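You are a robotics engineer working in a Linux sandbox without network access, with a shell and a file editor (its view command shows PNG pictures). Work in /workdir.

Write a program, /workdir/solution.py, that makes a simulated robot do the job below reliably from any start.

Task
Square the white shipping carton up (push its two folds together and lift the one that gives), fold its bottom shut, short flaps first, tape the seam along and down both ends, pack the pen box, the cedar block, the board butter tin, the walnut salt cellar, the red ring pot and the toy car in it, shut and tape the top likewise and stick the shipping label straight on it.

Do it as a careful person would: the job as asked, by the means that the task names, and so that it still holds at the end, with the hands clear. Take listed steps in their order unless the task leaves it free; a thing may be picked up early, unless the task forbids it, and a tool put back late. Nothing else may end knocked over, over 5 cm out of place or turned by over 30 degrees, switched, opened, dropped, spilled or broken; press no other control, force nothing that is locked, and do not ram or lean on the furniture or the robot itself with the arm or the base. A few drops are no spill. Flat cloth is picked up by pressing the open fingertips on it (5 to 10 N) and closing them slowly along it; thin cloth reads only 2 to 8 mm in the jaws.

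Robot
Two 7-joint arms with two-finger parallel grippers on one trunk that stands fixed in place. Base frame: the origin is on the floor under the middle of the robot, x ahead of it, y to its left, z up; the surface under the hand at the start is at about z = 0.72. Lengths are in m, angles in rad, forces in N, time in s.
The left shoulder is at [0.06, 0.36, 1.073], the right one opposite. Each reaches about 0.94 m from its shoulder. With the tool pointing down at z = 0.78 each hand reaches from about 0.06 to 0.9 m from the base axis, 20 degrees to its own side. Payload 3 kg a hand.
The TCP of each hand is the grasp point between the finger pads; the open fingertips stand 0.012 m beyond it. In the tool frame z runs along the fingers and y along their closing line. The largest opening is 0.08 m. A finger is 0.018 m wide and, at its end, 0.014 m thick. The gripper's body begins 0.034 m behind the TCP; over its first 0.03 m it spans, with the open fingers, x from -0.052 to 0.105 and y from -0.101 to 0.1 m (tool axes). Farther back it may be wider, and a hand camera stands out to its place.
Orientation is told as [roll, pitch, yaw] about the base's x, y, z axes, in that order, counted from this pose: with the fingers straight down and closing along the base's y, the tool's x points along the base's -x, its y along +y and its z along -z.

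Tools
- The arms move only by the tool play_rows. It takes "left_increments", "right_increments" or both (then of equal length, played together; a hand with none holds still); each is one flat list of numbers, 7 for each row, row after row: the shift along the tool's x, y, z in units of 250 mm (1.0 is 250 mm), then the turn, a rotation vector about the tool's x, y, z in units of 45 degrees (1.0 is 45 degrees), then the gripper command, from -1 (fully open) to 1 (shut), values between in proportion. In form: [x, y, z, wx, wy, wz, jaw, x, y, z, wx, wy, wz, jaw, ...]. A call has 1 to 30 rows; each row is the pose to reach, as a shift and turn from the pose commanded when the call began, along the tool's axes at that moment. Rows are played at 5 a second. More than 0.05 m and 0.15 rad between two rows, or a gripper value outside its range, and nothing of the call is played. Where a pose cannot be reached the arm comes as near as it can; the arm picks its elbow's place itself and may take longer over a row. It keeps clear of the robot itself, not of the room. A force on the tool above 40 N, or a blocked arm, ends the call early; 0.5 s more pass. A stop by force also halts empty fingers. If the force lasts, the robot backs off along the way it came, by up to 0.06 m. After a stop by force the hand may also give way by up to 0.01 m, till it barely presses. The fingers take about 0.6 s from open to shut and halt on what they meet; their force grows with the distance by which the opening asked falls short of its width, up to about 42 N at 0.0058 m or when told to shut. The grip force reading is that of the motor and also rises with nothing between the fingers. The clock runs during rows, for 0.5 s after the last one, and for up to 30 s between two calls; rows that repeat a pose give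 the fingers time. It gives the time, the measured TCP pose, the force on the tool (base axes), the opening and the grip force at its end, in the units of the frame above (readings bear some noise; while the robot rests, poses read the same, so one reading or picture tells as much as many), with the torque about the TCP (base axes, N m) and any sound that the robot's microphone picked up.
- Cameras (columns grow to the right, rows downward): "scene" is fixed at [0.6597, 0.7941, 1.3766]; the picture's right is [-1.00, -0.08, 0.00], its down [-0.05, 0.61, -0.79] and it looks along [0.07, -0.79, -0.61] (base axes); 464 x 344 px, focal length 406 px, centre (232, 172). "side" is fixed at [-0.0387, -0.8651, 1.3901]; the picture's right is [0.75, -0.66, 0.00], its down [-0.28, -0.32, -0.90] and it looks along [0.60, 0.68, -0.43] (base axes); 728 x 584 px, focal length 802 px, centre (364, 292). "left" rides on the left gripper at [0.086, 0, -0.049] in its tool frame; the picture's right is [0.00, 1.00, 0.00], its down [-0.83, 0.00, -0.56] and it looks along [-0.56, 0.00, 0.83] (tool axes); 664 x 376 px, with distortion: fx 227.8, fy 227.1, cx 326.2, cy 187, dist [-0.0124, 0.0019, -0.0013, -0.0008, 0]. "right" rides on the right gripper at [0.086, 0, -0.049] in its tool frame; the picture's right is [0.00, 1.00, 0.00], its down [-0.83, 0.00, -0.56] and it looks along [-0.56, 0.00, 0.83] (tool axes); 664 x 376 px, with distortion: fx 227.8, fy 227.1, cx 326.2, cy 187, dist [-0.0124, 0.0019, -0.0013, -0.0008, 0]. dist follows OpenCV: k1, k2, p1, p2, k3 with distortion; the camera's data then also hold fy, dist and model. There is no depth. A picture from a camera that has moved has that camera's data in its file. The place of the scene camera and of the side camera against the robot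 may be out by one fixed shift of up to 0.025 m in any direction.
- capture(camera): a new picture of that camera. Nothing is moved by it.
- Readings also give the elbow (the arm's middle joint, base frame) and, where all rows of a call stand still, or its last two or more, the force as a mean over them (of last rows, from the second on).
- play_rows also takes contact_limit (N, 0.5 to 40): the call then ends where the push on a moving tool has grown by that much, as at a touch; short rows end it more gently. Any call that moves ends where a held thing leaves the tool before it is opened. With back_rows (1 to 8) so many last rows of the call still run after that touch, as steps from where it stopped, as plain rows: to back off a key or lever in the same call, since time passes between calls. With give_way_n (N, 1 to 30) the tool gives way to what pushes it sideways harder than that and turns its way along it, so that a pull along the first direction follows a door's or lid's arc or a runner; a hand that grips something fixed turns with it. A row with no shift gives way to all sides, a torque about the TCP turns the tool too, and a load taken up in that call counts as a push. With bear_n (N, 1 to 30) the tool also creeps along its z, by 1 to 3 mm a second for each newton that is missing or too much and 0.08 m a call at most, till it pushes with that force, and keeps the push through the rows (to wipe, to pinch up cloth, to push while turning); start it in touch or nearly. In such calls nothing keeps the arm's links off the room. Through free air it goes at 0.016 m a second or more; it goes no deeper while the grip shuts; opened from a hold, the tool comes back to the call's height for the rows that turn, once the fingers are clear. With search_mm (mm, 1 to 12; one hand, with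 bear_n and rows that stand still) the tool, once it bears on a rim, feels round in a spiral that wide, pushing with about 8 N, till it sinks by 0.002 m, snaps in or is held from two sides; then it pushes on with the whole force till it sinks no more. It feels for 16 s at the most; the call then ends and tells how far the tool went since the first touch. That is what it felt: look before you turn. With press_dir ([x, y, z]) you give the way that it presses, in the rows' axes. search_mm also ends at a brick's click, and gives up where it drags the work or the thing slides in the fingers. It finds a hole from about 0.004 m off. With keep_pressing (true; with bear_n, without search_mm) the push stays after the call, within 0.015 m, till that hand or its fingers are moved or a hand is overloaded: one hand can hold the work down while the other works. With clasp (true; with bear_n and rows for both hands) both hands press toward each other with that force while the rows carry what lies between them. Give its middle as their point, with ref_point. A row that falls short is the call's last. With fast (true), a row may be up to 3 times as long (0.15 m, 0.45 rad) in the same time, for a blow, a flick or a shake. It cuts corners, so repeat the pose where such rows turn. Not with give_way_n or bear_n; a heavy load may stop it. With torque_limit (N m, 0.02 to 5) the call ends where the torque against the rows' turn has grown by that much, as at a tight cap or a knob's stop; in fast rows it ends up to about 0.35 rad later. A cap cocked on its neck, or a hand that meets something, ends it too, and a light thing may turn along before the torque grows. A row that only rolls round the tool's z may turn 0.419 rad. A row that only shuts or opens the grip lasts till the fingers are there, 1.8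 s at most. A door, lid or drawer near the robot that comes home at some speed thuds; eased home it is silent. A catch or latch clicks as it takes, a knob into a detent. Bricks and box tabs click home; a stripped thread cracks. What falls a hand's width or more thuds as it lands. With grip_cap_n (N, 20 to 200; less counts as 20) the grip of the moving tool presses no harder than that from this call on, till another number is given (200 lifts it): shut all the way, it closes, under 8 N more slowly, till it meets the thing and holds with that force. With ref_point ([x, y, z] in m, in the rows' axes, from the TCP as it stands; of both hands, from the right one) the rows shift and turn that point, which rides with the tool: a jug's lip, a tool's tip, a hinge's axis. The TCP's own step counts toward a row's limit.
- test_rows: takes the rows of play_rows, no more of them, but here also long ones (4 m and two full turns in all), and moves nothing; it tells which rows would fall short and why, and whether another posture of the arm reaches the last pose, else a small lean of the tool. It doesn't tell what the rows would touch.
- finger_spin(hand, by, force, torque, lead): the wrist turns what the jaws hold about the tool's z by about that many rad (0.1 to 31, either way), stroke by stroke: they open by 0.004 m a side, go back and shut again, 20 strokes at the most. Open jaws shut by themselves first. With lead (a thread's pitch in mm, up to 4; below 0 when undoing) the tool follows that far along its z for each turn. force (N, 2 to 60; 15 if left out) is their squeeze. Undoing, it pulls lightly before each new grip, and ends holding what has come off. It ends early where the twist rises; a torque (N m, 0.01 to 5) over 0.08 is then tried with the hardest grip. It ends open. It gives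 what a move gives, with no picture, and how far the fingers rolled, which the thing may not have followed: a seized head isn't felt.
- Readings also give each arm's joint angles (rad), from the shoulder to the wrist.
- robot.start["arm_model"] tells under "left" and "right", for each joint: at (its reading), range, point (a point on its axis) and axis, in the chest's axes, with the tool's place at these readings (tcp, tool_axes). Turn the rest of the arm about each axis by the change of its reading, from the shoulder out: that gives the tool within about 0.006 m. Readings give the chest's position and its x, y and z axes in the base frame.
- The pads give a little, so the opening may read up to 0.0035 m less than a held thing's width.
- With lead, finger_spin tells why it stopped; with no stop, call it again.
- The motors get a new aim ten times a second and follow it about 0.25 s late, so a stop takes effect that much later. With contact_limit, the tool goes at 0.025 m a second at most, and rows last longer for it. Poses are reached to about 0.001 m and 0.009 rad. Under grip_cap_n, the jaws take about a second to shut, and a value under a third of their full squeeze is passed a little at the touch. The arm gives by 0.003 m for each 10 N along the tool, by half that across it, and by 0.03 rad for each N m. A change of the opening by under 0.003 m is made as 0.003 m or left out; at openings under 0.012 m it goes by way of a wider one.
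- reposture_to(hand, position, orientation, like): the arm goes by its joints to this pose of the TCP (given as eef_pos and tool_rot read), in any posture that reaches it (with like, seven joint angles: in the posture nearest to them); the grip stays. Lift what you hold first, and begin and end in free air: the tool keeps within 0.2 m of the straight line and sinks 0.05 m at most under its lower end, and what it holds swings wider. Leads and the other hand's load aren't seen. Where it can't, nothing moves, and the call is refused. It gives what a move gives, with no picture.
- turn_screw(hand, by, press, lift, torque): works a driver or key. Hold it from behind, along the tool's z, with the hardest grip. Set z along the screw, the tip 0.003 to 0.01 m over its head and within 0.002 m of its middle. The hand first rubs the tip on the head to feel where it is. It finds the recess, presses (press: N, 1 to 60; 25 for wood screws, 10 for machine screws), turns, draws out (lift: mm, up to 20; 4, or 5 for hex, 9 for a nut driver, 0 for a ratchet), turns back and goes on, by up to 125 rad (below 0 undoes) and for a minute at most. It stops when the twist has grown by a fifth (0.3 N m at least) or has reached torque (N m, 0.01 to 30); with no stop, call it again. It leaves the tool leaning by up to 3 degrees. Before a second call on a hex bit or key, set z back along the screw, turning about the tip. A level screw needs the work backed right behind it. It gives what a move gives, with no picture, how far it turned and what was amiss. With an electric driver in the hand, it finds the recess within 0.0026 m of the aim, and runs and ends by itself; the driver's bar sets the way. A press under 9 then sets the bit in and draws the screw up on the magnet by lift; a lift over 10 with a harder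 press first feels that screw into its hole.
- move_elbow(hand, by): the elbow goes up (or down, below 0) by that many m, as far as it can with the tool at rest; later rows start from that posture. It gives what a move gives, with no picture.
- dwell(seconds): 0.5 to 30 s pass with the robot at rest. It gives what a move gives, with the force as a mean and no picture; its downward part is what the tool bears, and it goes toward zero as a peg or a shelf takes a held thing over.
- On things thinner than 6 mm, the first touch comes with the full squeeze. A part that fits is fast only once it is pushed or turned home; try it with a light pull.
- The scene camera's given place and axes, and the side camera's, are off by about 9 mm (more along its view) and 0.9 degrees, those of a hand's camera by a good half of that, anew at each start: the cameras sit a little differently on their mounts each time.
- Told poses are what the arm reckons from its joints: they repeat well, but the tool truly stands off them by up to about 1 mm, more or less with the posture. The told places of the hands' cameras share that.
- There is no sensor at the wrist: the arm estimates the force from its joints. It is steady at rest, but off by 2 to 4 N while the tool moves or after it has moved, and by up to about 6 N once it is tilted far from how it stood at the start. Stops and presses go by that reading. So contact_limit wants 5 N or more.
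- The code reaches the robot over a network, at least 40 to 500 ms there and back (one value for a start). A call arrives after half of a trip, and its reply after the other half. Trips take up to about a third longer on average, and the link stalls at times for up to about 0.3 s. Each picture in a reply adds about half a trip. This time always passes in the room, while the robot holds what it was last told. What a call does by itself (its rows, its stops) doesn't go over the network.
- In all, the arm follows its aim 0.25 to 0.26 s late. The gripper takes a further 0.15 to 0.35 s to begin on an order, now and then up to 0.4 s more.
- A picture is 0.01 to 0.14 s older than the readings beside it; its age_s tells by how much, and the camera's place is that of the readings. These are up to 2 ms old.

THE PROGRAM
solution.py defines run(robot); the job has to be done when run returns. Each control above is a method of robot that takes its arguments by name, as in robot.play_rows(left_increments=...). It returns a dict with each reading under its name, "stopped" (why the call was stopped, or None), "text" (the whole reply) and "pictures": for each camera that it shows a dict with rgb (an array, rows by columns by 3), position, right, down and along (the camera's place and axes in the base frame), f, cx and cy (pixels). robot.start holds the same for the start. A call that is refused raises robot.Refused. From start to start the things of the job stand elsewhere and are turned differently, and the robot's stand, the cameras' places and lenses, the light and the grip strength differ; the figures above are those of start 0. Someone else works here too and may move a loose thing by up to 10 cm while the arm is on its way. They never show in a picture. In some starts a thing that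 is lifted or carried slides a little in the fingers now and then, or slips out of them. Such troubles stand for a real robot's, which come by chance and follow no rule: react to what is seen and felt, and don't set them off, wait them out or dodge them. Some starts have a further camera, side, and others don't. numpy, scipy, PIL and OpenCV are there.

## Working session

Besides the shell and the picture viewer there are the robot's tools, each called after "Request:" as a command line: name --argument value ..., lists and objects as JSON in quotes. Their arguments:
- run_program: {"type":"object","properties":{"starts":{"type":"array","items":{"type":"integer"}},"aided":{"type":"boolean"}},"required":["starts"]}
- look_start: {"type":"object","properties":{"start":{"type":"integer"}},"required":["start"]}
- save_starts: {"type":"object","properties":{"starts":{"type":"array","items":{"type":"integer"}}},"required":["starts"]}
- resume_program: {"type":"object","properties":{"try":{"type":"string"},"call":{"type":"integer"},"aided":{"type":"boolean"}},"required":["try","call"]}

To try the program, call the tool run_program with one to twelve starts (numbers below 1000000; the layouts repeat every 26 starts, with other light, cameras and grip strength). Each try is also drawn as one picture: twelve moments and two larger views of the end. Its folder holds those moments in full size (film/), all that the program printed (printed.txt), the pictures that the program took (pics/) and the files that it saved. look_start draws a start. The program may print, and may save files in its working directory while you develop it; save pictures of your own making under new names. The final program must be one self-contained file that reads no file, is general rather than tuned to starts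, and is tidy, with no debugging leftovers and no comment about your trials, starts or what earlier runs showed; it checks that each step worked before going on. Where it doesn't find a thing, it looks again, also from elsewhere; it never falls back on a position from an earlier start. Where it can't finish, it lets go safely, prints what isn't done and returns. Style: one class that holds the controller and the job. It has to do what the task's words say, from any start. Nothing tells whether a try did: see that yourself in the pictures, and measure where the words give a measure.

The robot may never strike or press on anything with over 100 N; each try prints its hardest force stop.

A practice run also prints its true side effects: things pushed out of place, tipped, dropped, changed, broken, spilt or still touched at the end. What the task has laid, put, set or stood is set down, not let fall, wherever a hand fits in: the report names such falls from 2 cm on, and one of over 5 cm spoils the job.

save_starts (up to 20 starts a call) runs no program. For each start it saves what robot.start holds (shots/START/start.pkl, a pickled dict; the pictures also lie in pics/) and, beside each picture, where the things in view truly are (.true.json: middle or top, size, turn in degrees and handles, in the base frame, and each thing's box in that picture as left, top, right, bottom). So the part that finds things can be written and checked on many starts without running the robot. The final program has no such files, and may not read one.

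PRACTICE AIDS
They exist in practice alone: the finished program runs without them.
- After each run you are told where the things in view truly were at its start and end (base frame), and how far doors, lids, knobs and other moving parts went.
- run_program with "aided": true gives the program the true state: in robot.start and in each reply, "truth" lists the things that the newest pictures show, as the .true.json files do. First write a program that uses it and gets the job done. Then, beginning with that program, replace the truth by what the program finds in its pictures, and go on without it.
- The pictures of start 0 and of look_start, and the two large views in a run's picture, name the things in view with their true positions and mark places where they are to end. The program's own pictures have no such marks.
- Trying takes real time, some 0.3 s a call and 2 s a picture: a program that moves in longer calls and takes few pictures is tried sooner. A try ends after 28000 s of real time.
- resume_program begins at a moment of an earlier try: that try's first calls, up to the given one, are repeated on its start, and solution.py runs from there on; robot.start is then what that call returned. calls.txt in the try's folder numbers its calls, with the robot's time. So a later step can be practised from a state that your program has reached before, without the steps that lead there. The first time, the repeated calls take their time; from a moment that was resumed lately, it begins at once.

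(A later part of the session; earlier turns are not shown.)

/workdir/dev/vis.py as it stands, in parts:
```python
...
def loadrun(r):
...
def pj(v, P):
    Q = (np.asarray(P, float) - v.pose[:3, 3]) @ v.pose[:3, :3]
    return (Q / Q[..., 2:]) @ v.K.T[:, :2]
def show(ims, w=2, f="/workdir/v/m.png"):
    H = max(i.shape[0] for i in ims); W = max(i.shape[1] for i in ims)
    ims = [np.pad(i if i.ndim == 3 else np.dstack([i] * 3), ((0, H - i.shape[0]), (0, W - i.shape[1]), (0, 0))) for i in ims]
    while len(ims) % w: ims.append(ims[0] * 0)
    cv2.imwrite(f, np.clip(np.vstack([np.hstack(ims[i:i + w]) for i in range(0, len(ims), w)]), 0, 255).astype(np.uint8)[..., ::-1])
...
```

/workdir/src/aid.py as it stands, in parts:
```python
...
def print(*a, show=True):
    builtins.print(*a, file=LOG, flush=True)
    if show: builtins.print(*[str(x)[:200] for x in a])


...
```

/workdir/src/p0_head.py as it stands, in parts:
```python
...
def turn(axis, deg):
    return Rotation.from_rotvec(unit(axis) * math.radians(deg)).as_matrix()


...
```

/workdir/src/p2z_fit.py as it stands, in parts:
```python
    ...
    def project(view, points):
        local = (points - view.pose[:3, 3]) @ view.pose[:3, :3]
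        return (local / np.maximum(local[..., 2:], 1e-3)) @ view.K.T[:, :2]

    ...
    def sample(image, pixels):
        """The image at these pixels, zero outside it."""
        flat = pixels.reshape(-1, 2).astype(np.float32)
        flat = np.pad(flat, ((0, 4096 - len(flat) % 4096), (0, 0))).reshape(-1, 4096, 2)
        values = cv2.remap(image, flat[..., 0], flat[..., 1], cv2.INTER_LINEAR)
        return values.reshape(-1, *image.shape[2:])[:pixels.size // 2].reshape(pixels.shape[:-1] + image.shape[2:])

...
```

```bash
cd /workdir && sed -n '/^== 13 /,$p' runs/065_start1/log.txt | grep -E "spot|STOP|pick:|While" | cut -c1-150 | head -24; echo ------; sed -n '/^== 13 /,$p' runs/065_start8/log.txt | grep -E "spot|STOP|pick:|set_down|put_down|While" | cut -c1-150 | head -34
```

```text
   spot walnut salt cellar 0.58 [0.7272 0.2195 0.735 ] -90.0 ([0.605, 0.388, 0.738], -90.0, 0)
   spot walnut salt cellar 0.4 [0.7998 0.2448 0.735 ] -90.0 ([0.605, 0.388, 0.738], -90.0, 0)
   spot walnut salt cellar 0.46 [0.7915 0.2455 0.735 ] -90.0 ([0.605, 0.388, 0.738], -90.0, 0)
[426 766s] pick:1121 | l [0.791,0.249,0.801] e[-0.2,-0.7,1.2] F[-1,1,1] g0.0800 
[427 768s] pick:1122 | l [0.791,0.249,0.8] e[-0.3,-0.7,0.4] F[-1,1,0] g0.0710 
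[428 770s] pick:1123 | l [0.792,0.25,0.778] e[0.0,0.0,0.0] F[-1,0,3] g0.0710 
   STOP 428 stopped in row 1 (left hand): the force on the tool changed by as much as was asked; the commanded pose now lies on the row's line, as far
While trying to pack the walnut salt cellar: stopped in row 1 (left hand): the force on the tool changed by as much as was asked; the commanded pose n
   spot walnut salt cellar 0.56 [0.7272 0.221  0.735 ] -50.0 ([0.605, 0.388, 0.738], -90.0, 0)
   spot walnut salt cellar 0.5 [0.725  0.2127 0.735 ] -50.0 ([0.605, 0.388, 0.738], -90.0, 0)
[446 796s] pick:1121 | l [0.722,0.216,0.8] e[-0.1,0.5,0.1] F[-2,2,1] g0.0800 
[447 797s] pick:1122 | l [0.722,0.216,0.8] e[-0.3,0.5,-0.3] F[-2,2,0] g0.0710 
[448 800s] pick:1123 | l [0.723,0.215,0.768] e[0.9,-0.4,3.5] F[-2,2,7] g0.0710 
[449 803s] pick:1124 | l [0.723,0.215,0.767] e[0.0,0.0,0.0] F[-1,2,2] g0.0081 
   STOP 449 stopped in row 1 (left hand): the force on the tool passed its limit at 40 N (the readings are from after the stop); the commanded pose is
[450 804s] pick:1124 | l [0.723,0.215,0.767] e[0.1,0.1,0.2] F[-1,2,1] g0.0003 
While trying to pack the walnut salt cellar: the jaws missed the walnut salt cellar
   spot walnut salt cellar 0.48 [0.749  0.2184 0.735 ] -130.0 ([0.605, 0.388, 0.738], -90.0, 0)
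   spot walnut salt cellar 0.45 [0.75   0.2167 0.735 ] -130.0 ([0.605, 0.388, 0.738], -90.0, 0)
   spot walnut salt cellar 0.44 [0.6687 0.1457 0.735 ] -130.0 ([0.605, 0.388, 0.738], -90.0, 0)
   spot walnut salt cellar 0.04 [ 0.4767 -0.3079  0.72  ] -130.0 ([0.605, 0.388, 0.738], -90.0, 0)
   spot walnut salt cellar 0.56 [0.7453 0.2365 0.735 ] -130.0 ([0.605, 0.388, 0.738], -90.0, 0)
   spot walnut salt cellar 0.46 [0.7123 0.2245 0.735 ] -130.0 ([0.605, 0.388, 0.738], -90.0, 0)
   spot walnut salt cellar 0.42 [0.707  0.2207 0.735 ] -130.0 ([0.605, 0.388, 0.738], -90.0, 0)
------
   spot walnut salt cellar 0.89 [0.7925 0.3903 0.72  ] -90.0 ([0.793, 0.389, 0.738], -98.0, 0)
   spot walnut salt cellar 0.98 [0.7918 0.388  0.72  ] -90.0 ([0.793, 0.389, 0.738], -98.0, 0)
[384 704s] pick:1121 | l [0.792,0.392,0.785] e[0.5,-0.4,-0.1] F[0,1,-1] g0.0799 
[385 706s] pick:1122 | l [0.792,0.392,0.785] e[0.4,-0.4,-0.2] F[0,0,0] g0.0711 
[386 708s] pick:1123 | l [0.792,0.392,0.75] e[0.1,-0.1,0.2] F[0,1,0] g0.0711 
[387 710s] pick:1124 | l [0.792,0.392,0.75] e[0.1,0.0,0.0] F[0,1,0] g0.0530 
[388 711s] pick:1124 | l [0.792,0.392,0.75] e[0.1,0.0,0.1] F[0,1,0] g0.0530 
[389 712s] pick:1128 | l [0.792,0.392,0.77] e[-0.2,0.2,-0.3] F[0,1,-2] g0.0530 
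[390 713s] pick:1129 | l [0.792,0.392,0.81] e[0.0,0.0,0.0] F[-1,0,-1] g0.0428 
   STOP 390 stopped in row 3 (left hand): the held thing left the tool; the commanded pose is now the measured one 
While trying to pack the walnut salt cellar: stopped in row 3 (left hand): the held thing left the tool; the commanded pose is now the measured one
[391 714s] put_down:312 | l [0.792,0.392,0.81] e[-0.0,0.1,-0.2] F[-1,1,-1] g0.0133 
[392 715s] put_down:312 | l [0.792,0.392,0.81] e[-0.0,0.1,-0.3] F[-1,1,-1] g0.0003 
[393 716s] put_down:319 | l [0.792,0.392,0.81] e[-0.0,0.1,-0.3] F[-1,1,-1] g0.0003 
   spot walnut salt cellar 0.89 [0.806 0.385 0.72 ] -50.0 ([0.807, 0.383, 0.738], -97.0, 0)
   spot walnut salt cellar 0.98 [0.806  0.3827 0.72  ] -50.0 ([0.807, 0.383, 0.738], -97.0, 0)
[411 741s] pick:1121 | l [0.803,0.386,0.785] e[-0.2,0.2,0.2] F[-1,0,0] g0.0796 
[412 743s] pick:1122 | l [0.803,0.386,0.785] e[-0.3,0.2,0.3] F[-1,0,1] g0.0704 
[413 745s] pick:1123 | l [0.803,0.386,0.75] e[-0.1,0.5,-0.1] F[-1,0,0] g0.0704 
[414 747s] pick:1124 | l [0.803,0.386,0.75] e[-0.0,0.0,-0.2] F[-1,0,0] g0.0534 
[415 748s] pick:1124 | l [0.803,0.386,0.75] e[-0.0,-0.1,-0.1] F[-1,0,0] g0.0534 
[416 749s] pick:1128 | l [0.803,0.386,0.77] e[-0.1,-0.1,0.1] F[-1,1,-1] g0.0534 
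[417 751s] pick:1129 | l [0.803,0.385,0.811] e[0.0,-0.4,0.6] F[0,0,-2] g0.0534 
[418 753s] set_down:1140 | l [0.775,0.296,0.952] e[0.0,0.0,0.0] F[-1,0,0] g0.0296 thud, thud
   STOP 418 stopped in row 9 (left hand): the held thing left the tool; the commanded pose is now the measured one 
While trying to pack the walnut salt cellar: stopped in row 9 (left hand): the held thing left the tool; the commanded pose is now the measured one
[419 754s] put_down:312 | l [0.775,0.296,0.952] e[0.2,-0.1,0.0] F[0,0,0] g0.0000 thud
[420 755s] put_down:319 | l [0.775,0.296,0.952] e[0.2,-0.1,0.0] F[0,0,0] g0.0000 
   spot walnut salt cellar 0.61 [0.7348 0.2186 0.735 ] -130.0 ([-0.699, -0.271, 0.027], 73.0, 89)
   spot walnut salt cellar 0.45 [0.7041 0.2091 0.735 ] -130.0 ([-0.699, -0.271, 0.027], 73.0, 89)
   spot walnut salt cellar 0.46 [0.6974 0.2016 0.735 ] -130.0 ([-0.699, -0.271, 0.027], 73.0, 89)
[441 783s] pick:1121 | l [0.7,0.204,0.801] e[-0.1,-0.7,1.1] F[-1,1,0] g0.0799 
[442 784s] pick:1122 | l [0.699,0.204,0.8] e[-0.5,-0.3,0.4] F[-1,1,0] g0.0711 
[443 786s] pick:1123 | l [0.7,0.204,0.781] e[0.0,0.0,0.0] F[0,0,1] g0.0711 
```

```bash
cd /workdir && grep -B2 -A1 "STOP" runs/065_start5/log.txt | grep -v "While\|^--" | cut -c1-190; echo; grep -E "spot tape gun" runs/065_start5/log.txt | cut -c1-110 | awk 'NR%3==0'; sed -n '/^== 10 /,/^== 11 /p' runs/065_start5/log.txt | grep -A12 "While" | grep -E "spot" | cut -c1-130;  sed -n '/^== 10 /,/^== 11 /p' runs/065_start5/log.txt | grep -E "spot" | tail -12 | cut -c1-130; echo; sed -n '/^== 15 /,/^== 16 /p' runs/065_start5/log.txt | grep -E "spot|pick:|true" | cut -c1-330 | head -12; echo; grep -B3 "refused" runs/065_start3/log.txt | cut -c1-170
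```

```text
[140 279s] take_gun:964 | r [0.748,-0.479,0.768] e[-0.1,0.5,-0.6] F[-1,2,-3] g0.0221 G39 roller[0.3214,-0.138] give[-0.0,0.2,-1.4] 
[141 281s] take_gun:965 | r [0.748,-0.48,0.876] e[0.0,0.0,0.0] F[1,1,1] g0.0000 G30 roller[0.3208,-0.0315] give[0.0,0.0,0.0] 
   STOP 141 stopped in row 5 (right hand): the held thing left the tool; the commanded pose is now the measured one 
HEARD 326 pack the pen box thud
[326 619s] set_down:1140 | l [0.821,0.199,0.952] e[0.0,0.0,0.0] F[0,1,0] g0.0244 thud
   STOP 326 stopped in row 7 (left hand): the held thing left the tool; the commanded pose is now the measured one 
[562 1031s] set_down:1141 | l [0.639,-0.047,0.765] e[-0.4,-0.5,-0.3] F[-1,-1,-2] g0.0403 
[563 1032s] set_down:1142 | l [0.64,-0.047,0.756] e[0.0,0.0,0.0] F[0,0,1] g0.0403 
   STOP 563 stopped in row 1 (left hand): the force on the tool changed by as much as was asked; the commanded pose now lies on the row's line, as far along as th 
[564 1033s] set_down:1143 | l [0.64,-0.047,0.756] e[0.0,0.0,0.0] F[0,0,1] g0.0403 
[667 1265s] put_down:312 | r [0.751,-0.479,0.97] e[0.1,-0.0,0.6] F[0,0,-3] g0.0221 G39 roller[0.334,0.1453] give[0.1,0.2,0.7] 
[668 1268s] put_down:315 | r [0.752,-0.479,0.77] e[0.0,0.0,0.0] F[1,-1,1] g0.0000 G31 roller[0.3345,-0.0532] give[0.0,0.0,0.0] 
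   STOP 668 stopped in row 9 (right hand): the held thing left the tool; the commanded pose is now the measured one 

   spot tape gun 0.74 [ 0.7402 -0.48    0.72  ] 4.8 ([0.774, -0.461, 0.749], 5.0, 0)
   spot tape gun 0.68 [ 0.7411 -0.5047  0.72  ] 24.0 ([0.766, -0.476, 0.749], 25.0, 0)
   spot tape gun 0.73 [ 0.7432 -0.4792  0.72  ] 4.8 ([0.777, -0.461, 0.749], 5.0, 0)
   spot tape gun 0.75 [ 0.7636 -0.5049  0.72  ] 1.8 ([0.798, -0.488, 0.749], 2.0, 0)
   spot pen box 0.88 [0.8465 0.2215 0.735 ] -90.0 ([0.849, 0.222, 0.747], -91.0, 0)
   spot pen box 0.87 [0.8472 0.2192 0.735 ] -91.5 ([0.849, 0.222, 0.747], -91.0, 0)
   spot pen box 0.89 [0.857  0.2252 0.735 ] -89.2 ([0.86, 0.225, 0.747], -90.0, 0)
   spot cedar block 0.79 [0.7572 0.1847 0.735 ] -98.0 ([0.759, 0.184, 0.746], -97.0, 0)
   spot board butter tin 0.96 [0.6987 0.391  0.72  ] -130.0 ([0.7, 0.391, 0.733], -94.0, 0)
   spot walnut salt cellar 0.92 [0.7948 0.391  0.72  ] -50.0 ([0.796, 0.39, 0.738], -94.0, 0)
   spot red ring pot 0.98 [0.7633 0.2778 0.735 ] -50.0 ([0.765, 0.278, 0.752], -94.0, 0)
   spot toy car 0.99 [0.6853 0.2328 0.735 ] -90.0 ([0.687, 0.233, 0.752], -90.0, 0)
   spot pen box 0.89 [0.857  0.2252 0.735 ] -89.2 ([0.86, 0.225, 0.747], -90.0, 0)
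   spot pen box 0.9 [0.857  0.2229 0.735 ] -89.2 ([0.86, 0.225, 0.747], -90.0, 0)
   spot pen box 0.89 [0.8412 0.2245 0.735 ] -89.2 ([0.844, 0.225, 0.747], -89.0, 0)
   spot pen box 0.88 [0.8419 0.2222 0.735 ] -89.2 ([0.844, 0.225, 0.747], -89.0, 0)

   spot toy car 0.96 [0.6853 0.2335 0.735 ] 88.5 ([0.687, 0.233, 0.752], -90.0, 0)
   spot toy car 1.0 [0.6846 0.2297 0.735 ] -90.0 ([0.687, 0.233, 0.752], -90.0, 0)
[532 975s] pick:1121 | l [0.685,0.224,0.79] e[0.4,-0.0,-0.2] F[-1,1,0] g0.0777 
[533 977s] pick:1122 | l [0.685,0.224,0.79] e[0.2,-0.2,-0.2] F[-1,1,0] g0.0567 
[534 979s] pick:1123 | l [0.685,0.224,0.755] e[0.5,0.1,-0.2] F[0,0,0] g0.0567 
[535 981s] pick:1124 | l [0.685,0.224,0.755] e[0.5,0.1,-0.1] F[0,0,0] g0.0403 
[536 982s] pick:1124 | l [0.685,0.224,0.755] e[0.5,0.1,-0.1] F[0,0,1] g0.0403 
   true [ 0.6615 -0.0765] -10 [0.2, -0.9, -0.1, 0.0] box [-0.073,-0.004,0.019] y-78.0 t0; block [0.093,0.046,0.018] y-88.0 t0; tin [0.047,0.031,0.02] y-107.0 t0; cellar [0.085,-0.032,0.026] y-110.0 t0; pot [0.01,-0.03,0.021] y-105.0 t0
   spot toy car 0.96 [0.6837 0.2335 0.735 ] 87.5 ([0.685, 0.234, 0.752], -91.0, 0)
   spot toy car 0.99 [0.683  0.2298 0.735 ] -91.0 ([0.685, 0.234, 0.752], -91.0, 0)
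[554 1009s] pick:1121 | l [0.683,0.224,0.791] e[-0.1,-0.2,0.6] F[-1,0,1] g0.0800 
[555 1011s] pick:1122 | l [0.683,0.224,0.79] e[-0.3,-0.3,-0.4] F[0,0,0] g0.0569 

[611 1287s] lay_label:1237 | r [0.588,0.038,0.866] e[-0.2,0.3,0.3] F[1,1,-3] g0.0164 
[612 1289s] lay_label:1238 | r [0.523,0.033,0.986] e[0.2,0.3,-0.0] F[1,1,-1] g0.0164 
[613 1290s] reset:305 | r [0.523,0.033,1.05] e[0.1,0.2,0.3] F[2,2,-1] g0.0164 
While trying to stick the label on: reposture_to was refused: it found no way there; nothing moved
```

```bash
cd /workdir && for s in 3 6; do for k in 10 11 12 13 14 15; do sed -n "/^== $k /,/^== $((k+1)) /p" runs/065_start$s/log.txt | grep "   true" | tail -1 | sed 's/.*-0.0\] //; s/.*0\] box/box/' | cut -c1-260; done | sed -n '1p;2p;6p'; done; sed -n '/^== 10 /,/^== 11 /p' runs/065_start6/log.txt | grep -E "set_down|push_aside" | cut -c1-120
```

```text
box [-0.072,-0.007,0.019] y-77.0 t0
box [-0.073,-0.006,0.019] y-77.0 t0; block [0.09,0.036,0.018] y-95.0 t0
box [-0.082,-0.007,0.019] y-86.0 t0; block [0.098,0.038,0.018] y-99.0 t0; tin [0.052,0.025,0.02] y-114.0 t0; cellar [0.084,-0.032,0.026] y-109.0 t0; pot [0.01,-0.031,0.021] y-109.0 t0; car [-0.027,0.029,0.023] y-101.0 t7
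box [-0.073,-0.005,0.019] y-77.0 t0
box [-0.073,-0.005,0.019] y-77.0 t0; block [0.09,0.036,0.018] y-92.0 t0
box [-0.086,-0.004,0.019] y-88.0 t0; block [0.099,0.036,0.018] y-100.0 t0; tin [0.051,0.026,0.02] y-111.0 t0; cellar [0.089,-0.034,0.026] y-110.0 t0; pot [0.011,-0.031,0.021] y-107.0 t0; car [-0.027,0.033,0.023] y-101.0 t8
[276 585s] set_down:1140 | l [0.677,-0.054,0.932] e[0.1,0.0,0.0] F[-1,-1,-2] g0.0391 
[277 592s] set_down:1141 | l [0.653,-0.05,0.771] e[0.2,-0.5,0.6] F[-1,-1,-2] g0.0391 
[278 594s] set_down:1142 | l [0.653,-0.049,0.755] e[-0.1,0.1,0.1] F[0,-2,-1] g0.0391 
[279 595s] set_down:1143 | l [0.653,-0.049,0.755] e[-0.1,0.1,-0.2] F[0,-2,-1] g0.0391 
[280 597s] set_down:1147 | l [0.653,-0.049,0.755] e[-0.1,0.1,-0.1] F[0,-2,0] g0.0479 
[281 599s] set_down:1150 | l [0.663,-0.051,0.773] e[-0.3,0.0,-0.4] F[-1,-1,-1] g0.0559 
[282 600s] push_aside:1157 | l [0.695,-0.058,0.775] e[0.3,-0.3,0.3] F[-2,0,-1] g0.0262 
[283 601s] push_aside:1158 | l [0.694,-0.058,0.775] e[0.1,-0.3,0.3] F[-1,0,-1] g0.0004 
[284 603s] push_aside:1159 | l [0.694,-0.057,0.758] e[0.1,-0.1,-0.5] F[1,0,2] g0.0004 
[285 606s] push_aside:1160 | l [0.663,-0.052,0.752] e[0.4,-0.5,0.7] F[-1,-1,0] g0.0004 
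[286 609s] push_aside:1161 | l [0.663,-0.051,0.751] e[-0.0,-0.3,-0.3] F[0,0,-1] g0.0802 
[287 610s] push_aside:1162 | l [0.677,-0.054,0.756] e[0.5,0.2,0.0] F[-2,0,-1] g0.0578 
```

```bash
cd /workdir
cd dev && cat > cellar.py <<'E'
from vis import *
ims=[]
for r in ["065_start1","065_start8","065_start5","065_start3","065_start6","064_start0","064_start4","064_start7"]:
    job,out=loadrun(r)
    o=[o for o in out if 'find_good' in ' '.join(o['where'])][0]
    v=o['view']; t=o['T']['walnut salt cellar']; c=np.array(t['centre']); b=o['T']['order board']
    def tone(P): 
        x=job.sample(v.tones,job.project(v,np.array(P)))-job.white['left']; return np.percentile(x,[15,50,85],axis=0).round(2).T.tolist()
    lid=[c+[a,b_,.0175] for a in np.linspace(-.015,.015,9) for b_ in np.linspace(-.015,.015,9)]
    bc=np.array(b['centre']); brd=[bc+turn(Z,b['yaw']+90)@[a,b_,.008] for a in (-.085,-.08,-.002,0,.002,.085) for b_ in np.linspace(-.08,.08,20)]
    print(r,'lid',tone(lid),'board',tone(brd))
    uv=pj(v,c).astype(int); ims.append(cv2.resize(v.rgb[uv[1]-50:uv[1]+50,uv[0]-50:uv[0]+50],None,fx=2.5,fy=2.5,interpolation=cv2.INTER_CUBIC))
show(ims,4)
E
python3 cellar.py | sed 's/, /,/g'
```

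```text
065_start1 lid [[-0.38,-0.31,-0.21],[0.13,0.15,0.16],[0.29,0.31,0.34]] board [[-0.99,-0.73,-0.38],[0.13,0.19,0.27],[0.29,0.34,0.39]]
065_start8 lid [[-0.3,-0.22,-0.1],[0.13,0.15,0.16],[0.28,0.3,0.31]] board [[-1.02,-0.63,-0.41],[0.14,0.18,0.22],[0.3,0.34,0.37]]
065_start5 lid [[-0.36,-0.3,-0.2],[0.13,0.15,0.16],[0.29,0.31,0.33]] board [[-1.11,-0.68,-0.46],[0.15,0.19,0.23],[0.3,0.35,0.39]]
065_start3 lid [[-0.35,-0.29,-0.18],[0.14,0.16,0.17],[0.28,0.3,0.32]] board [[-1.07,-0.67,-0.46],[0.15,0.19,0.22],[0.3,0.33,0.38]]
065_start6 lid [[-0.33,-0.22,-0.1],[0.12,0.14,0.16],[0.26,0.29,0.31]] board [[-1.06,-0.67,-0.47],[0.15,0.18,0.22],[0.29,0.32,0.38]]
064_start0 lid [[-0.32,-0.21,-0.08],[0.12,0.15,0.17],[0.28,0.3,0.32]] board [[-0.99,-0.64,-0.44],[0.15,0.19,0.23],[0.3,0.35,0.39]]
064_start4 lid [[-0.24,-0.14,-0.05],[0.12,0.14,0.16],[0.28,0.29,0.31]] board [[-1.02,-0.67,-0.4],[0.15,0.19,0.22],[0.3,0.34,0.38]]
064_start7 lid [[-0.24,-0.15,-0.05],[0.12,0.14,0.15],[0.28,0.3,0.33]] board [[-0.98,-0.6,-0.4],[0.14,0.18,0.22],[0.31,0.36,0.4]]
```

View /workdir/v/m.png

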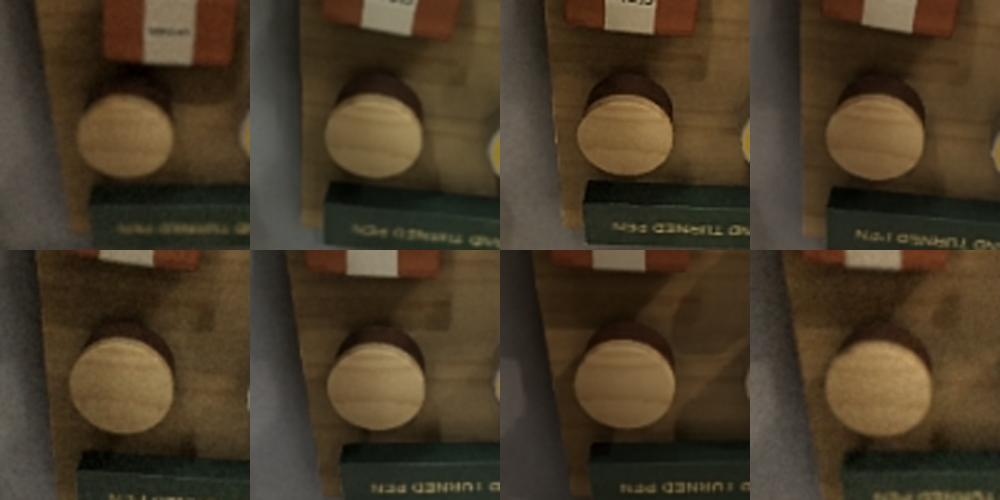

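```bash
cd /workdir && ls && wc -l src/*
```

```text
__pycache__
build.py
dev
exp
mk.sh
mont.py
pics
runs
shots
solution.py
src
src_old
src_v2
start0
v
  125 src/aid.py
  171 src/p0_head.py
  158 src/p1_motion.py
   42 src/p2_vision.py
  338 src/p2z_fit.py
  148 src/p3_job.py
   70 src/p4_job.py
  138 src/p5_job.py
  133 src/p6_job.py
  127 src/p7_job.py
    4 src/p9_run.py
 1454 total
```

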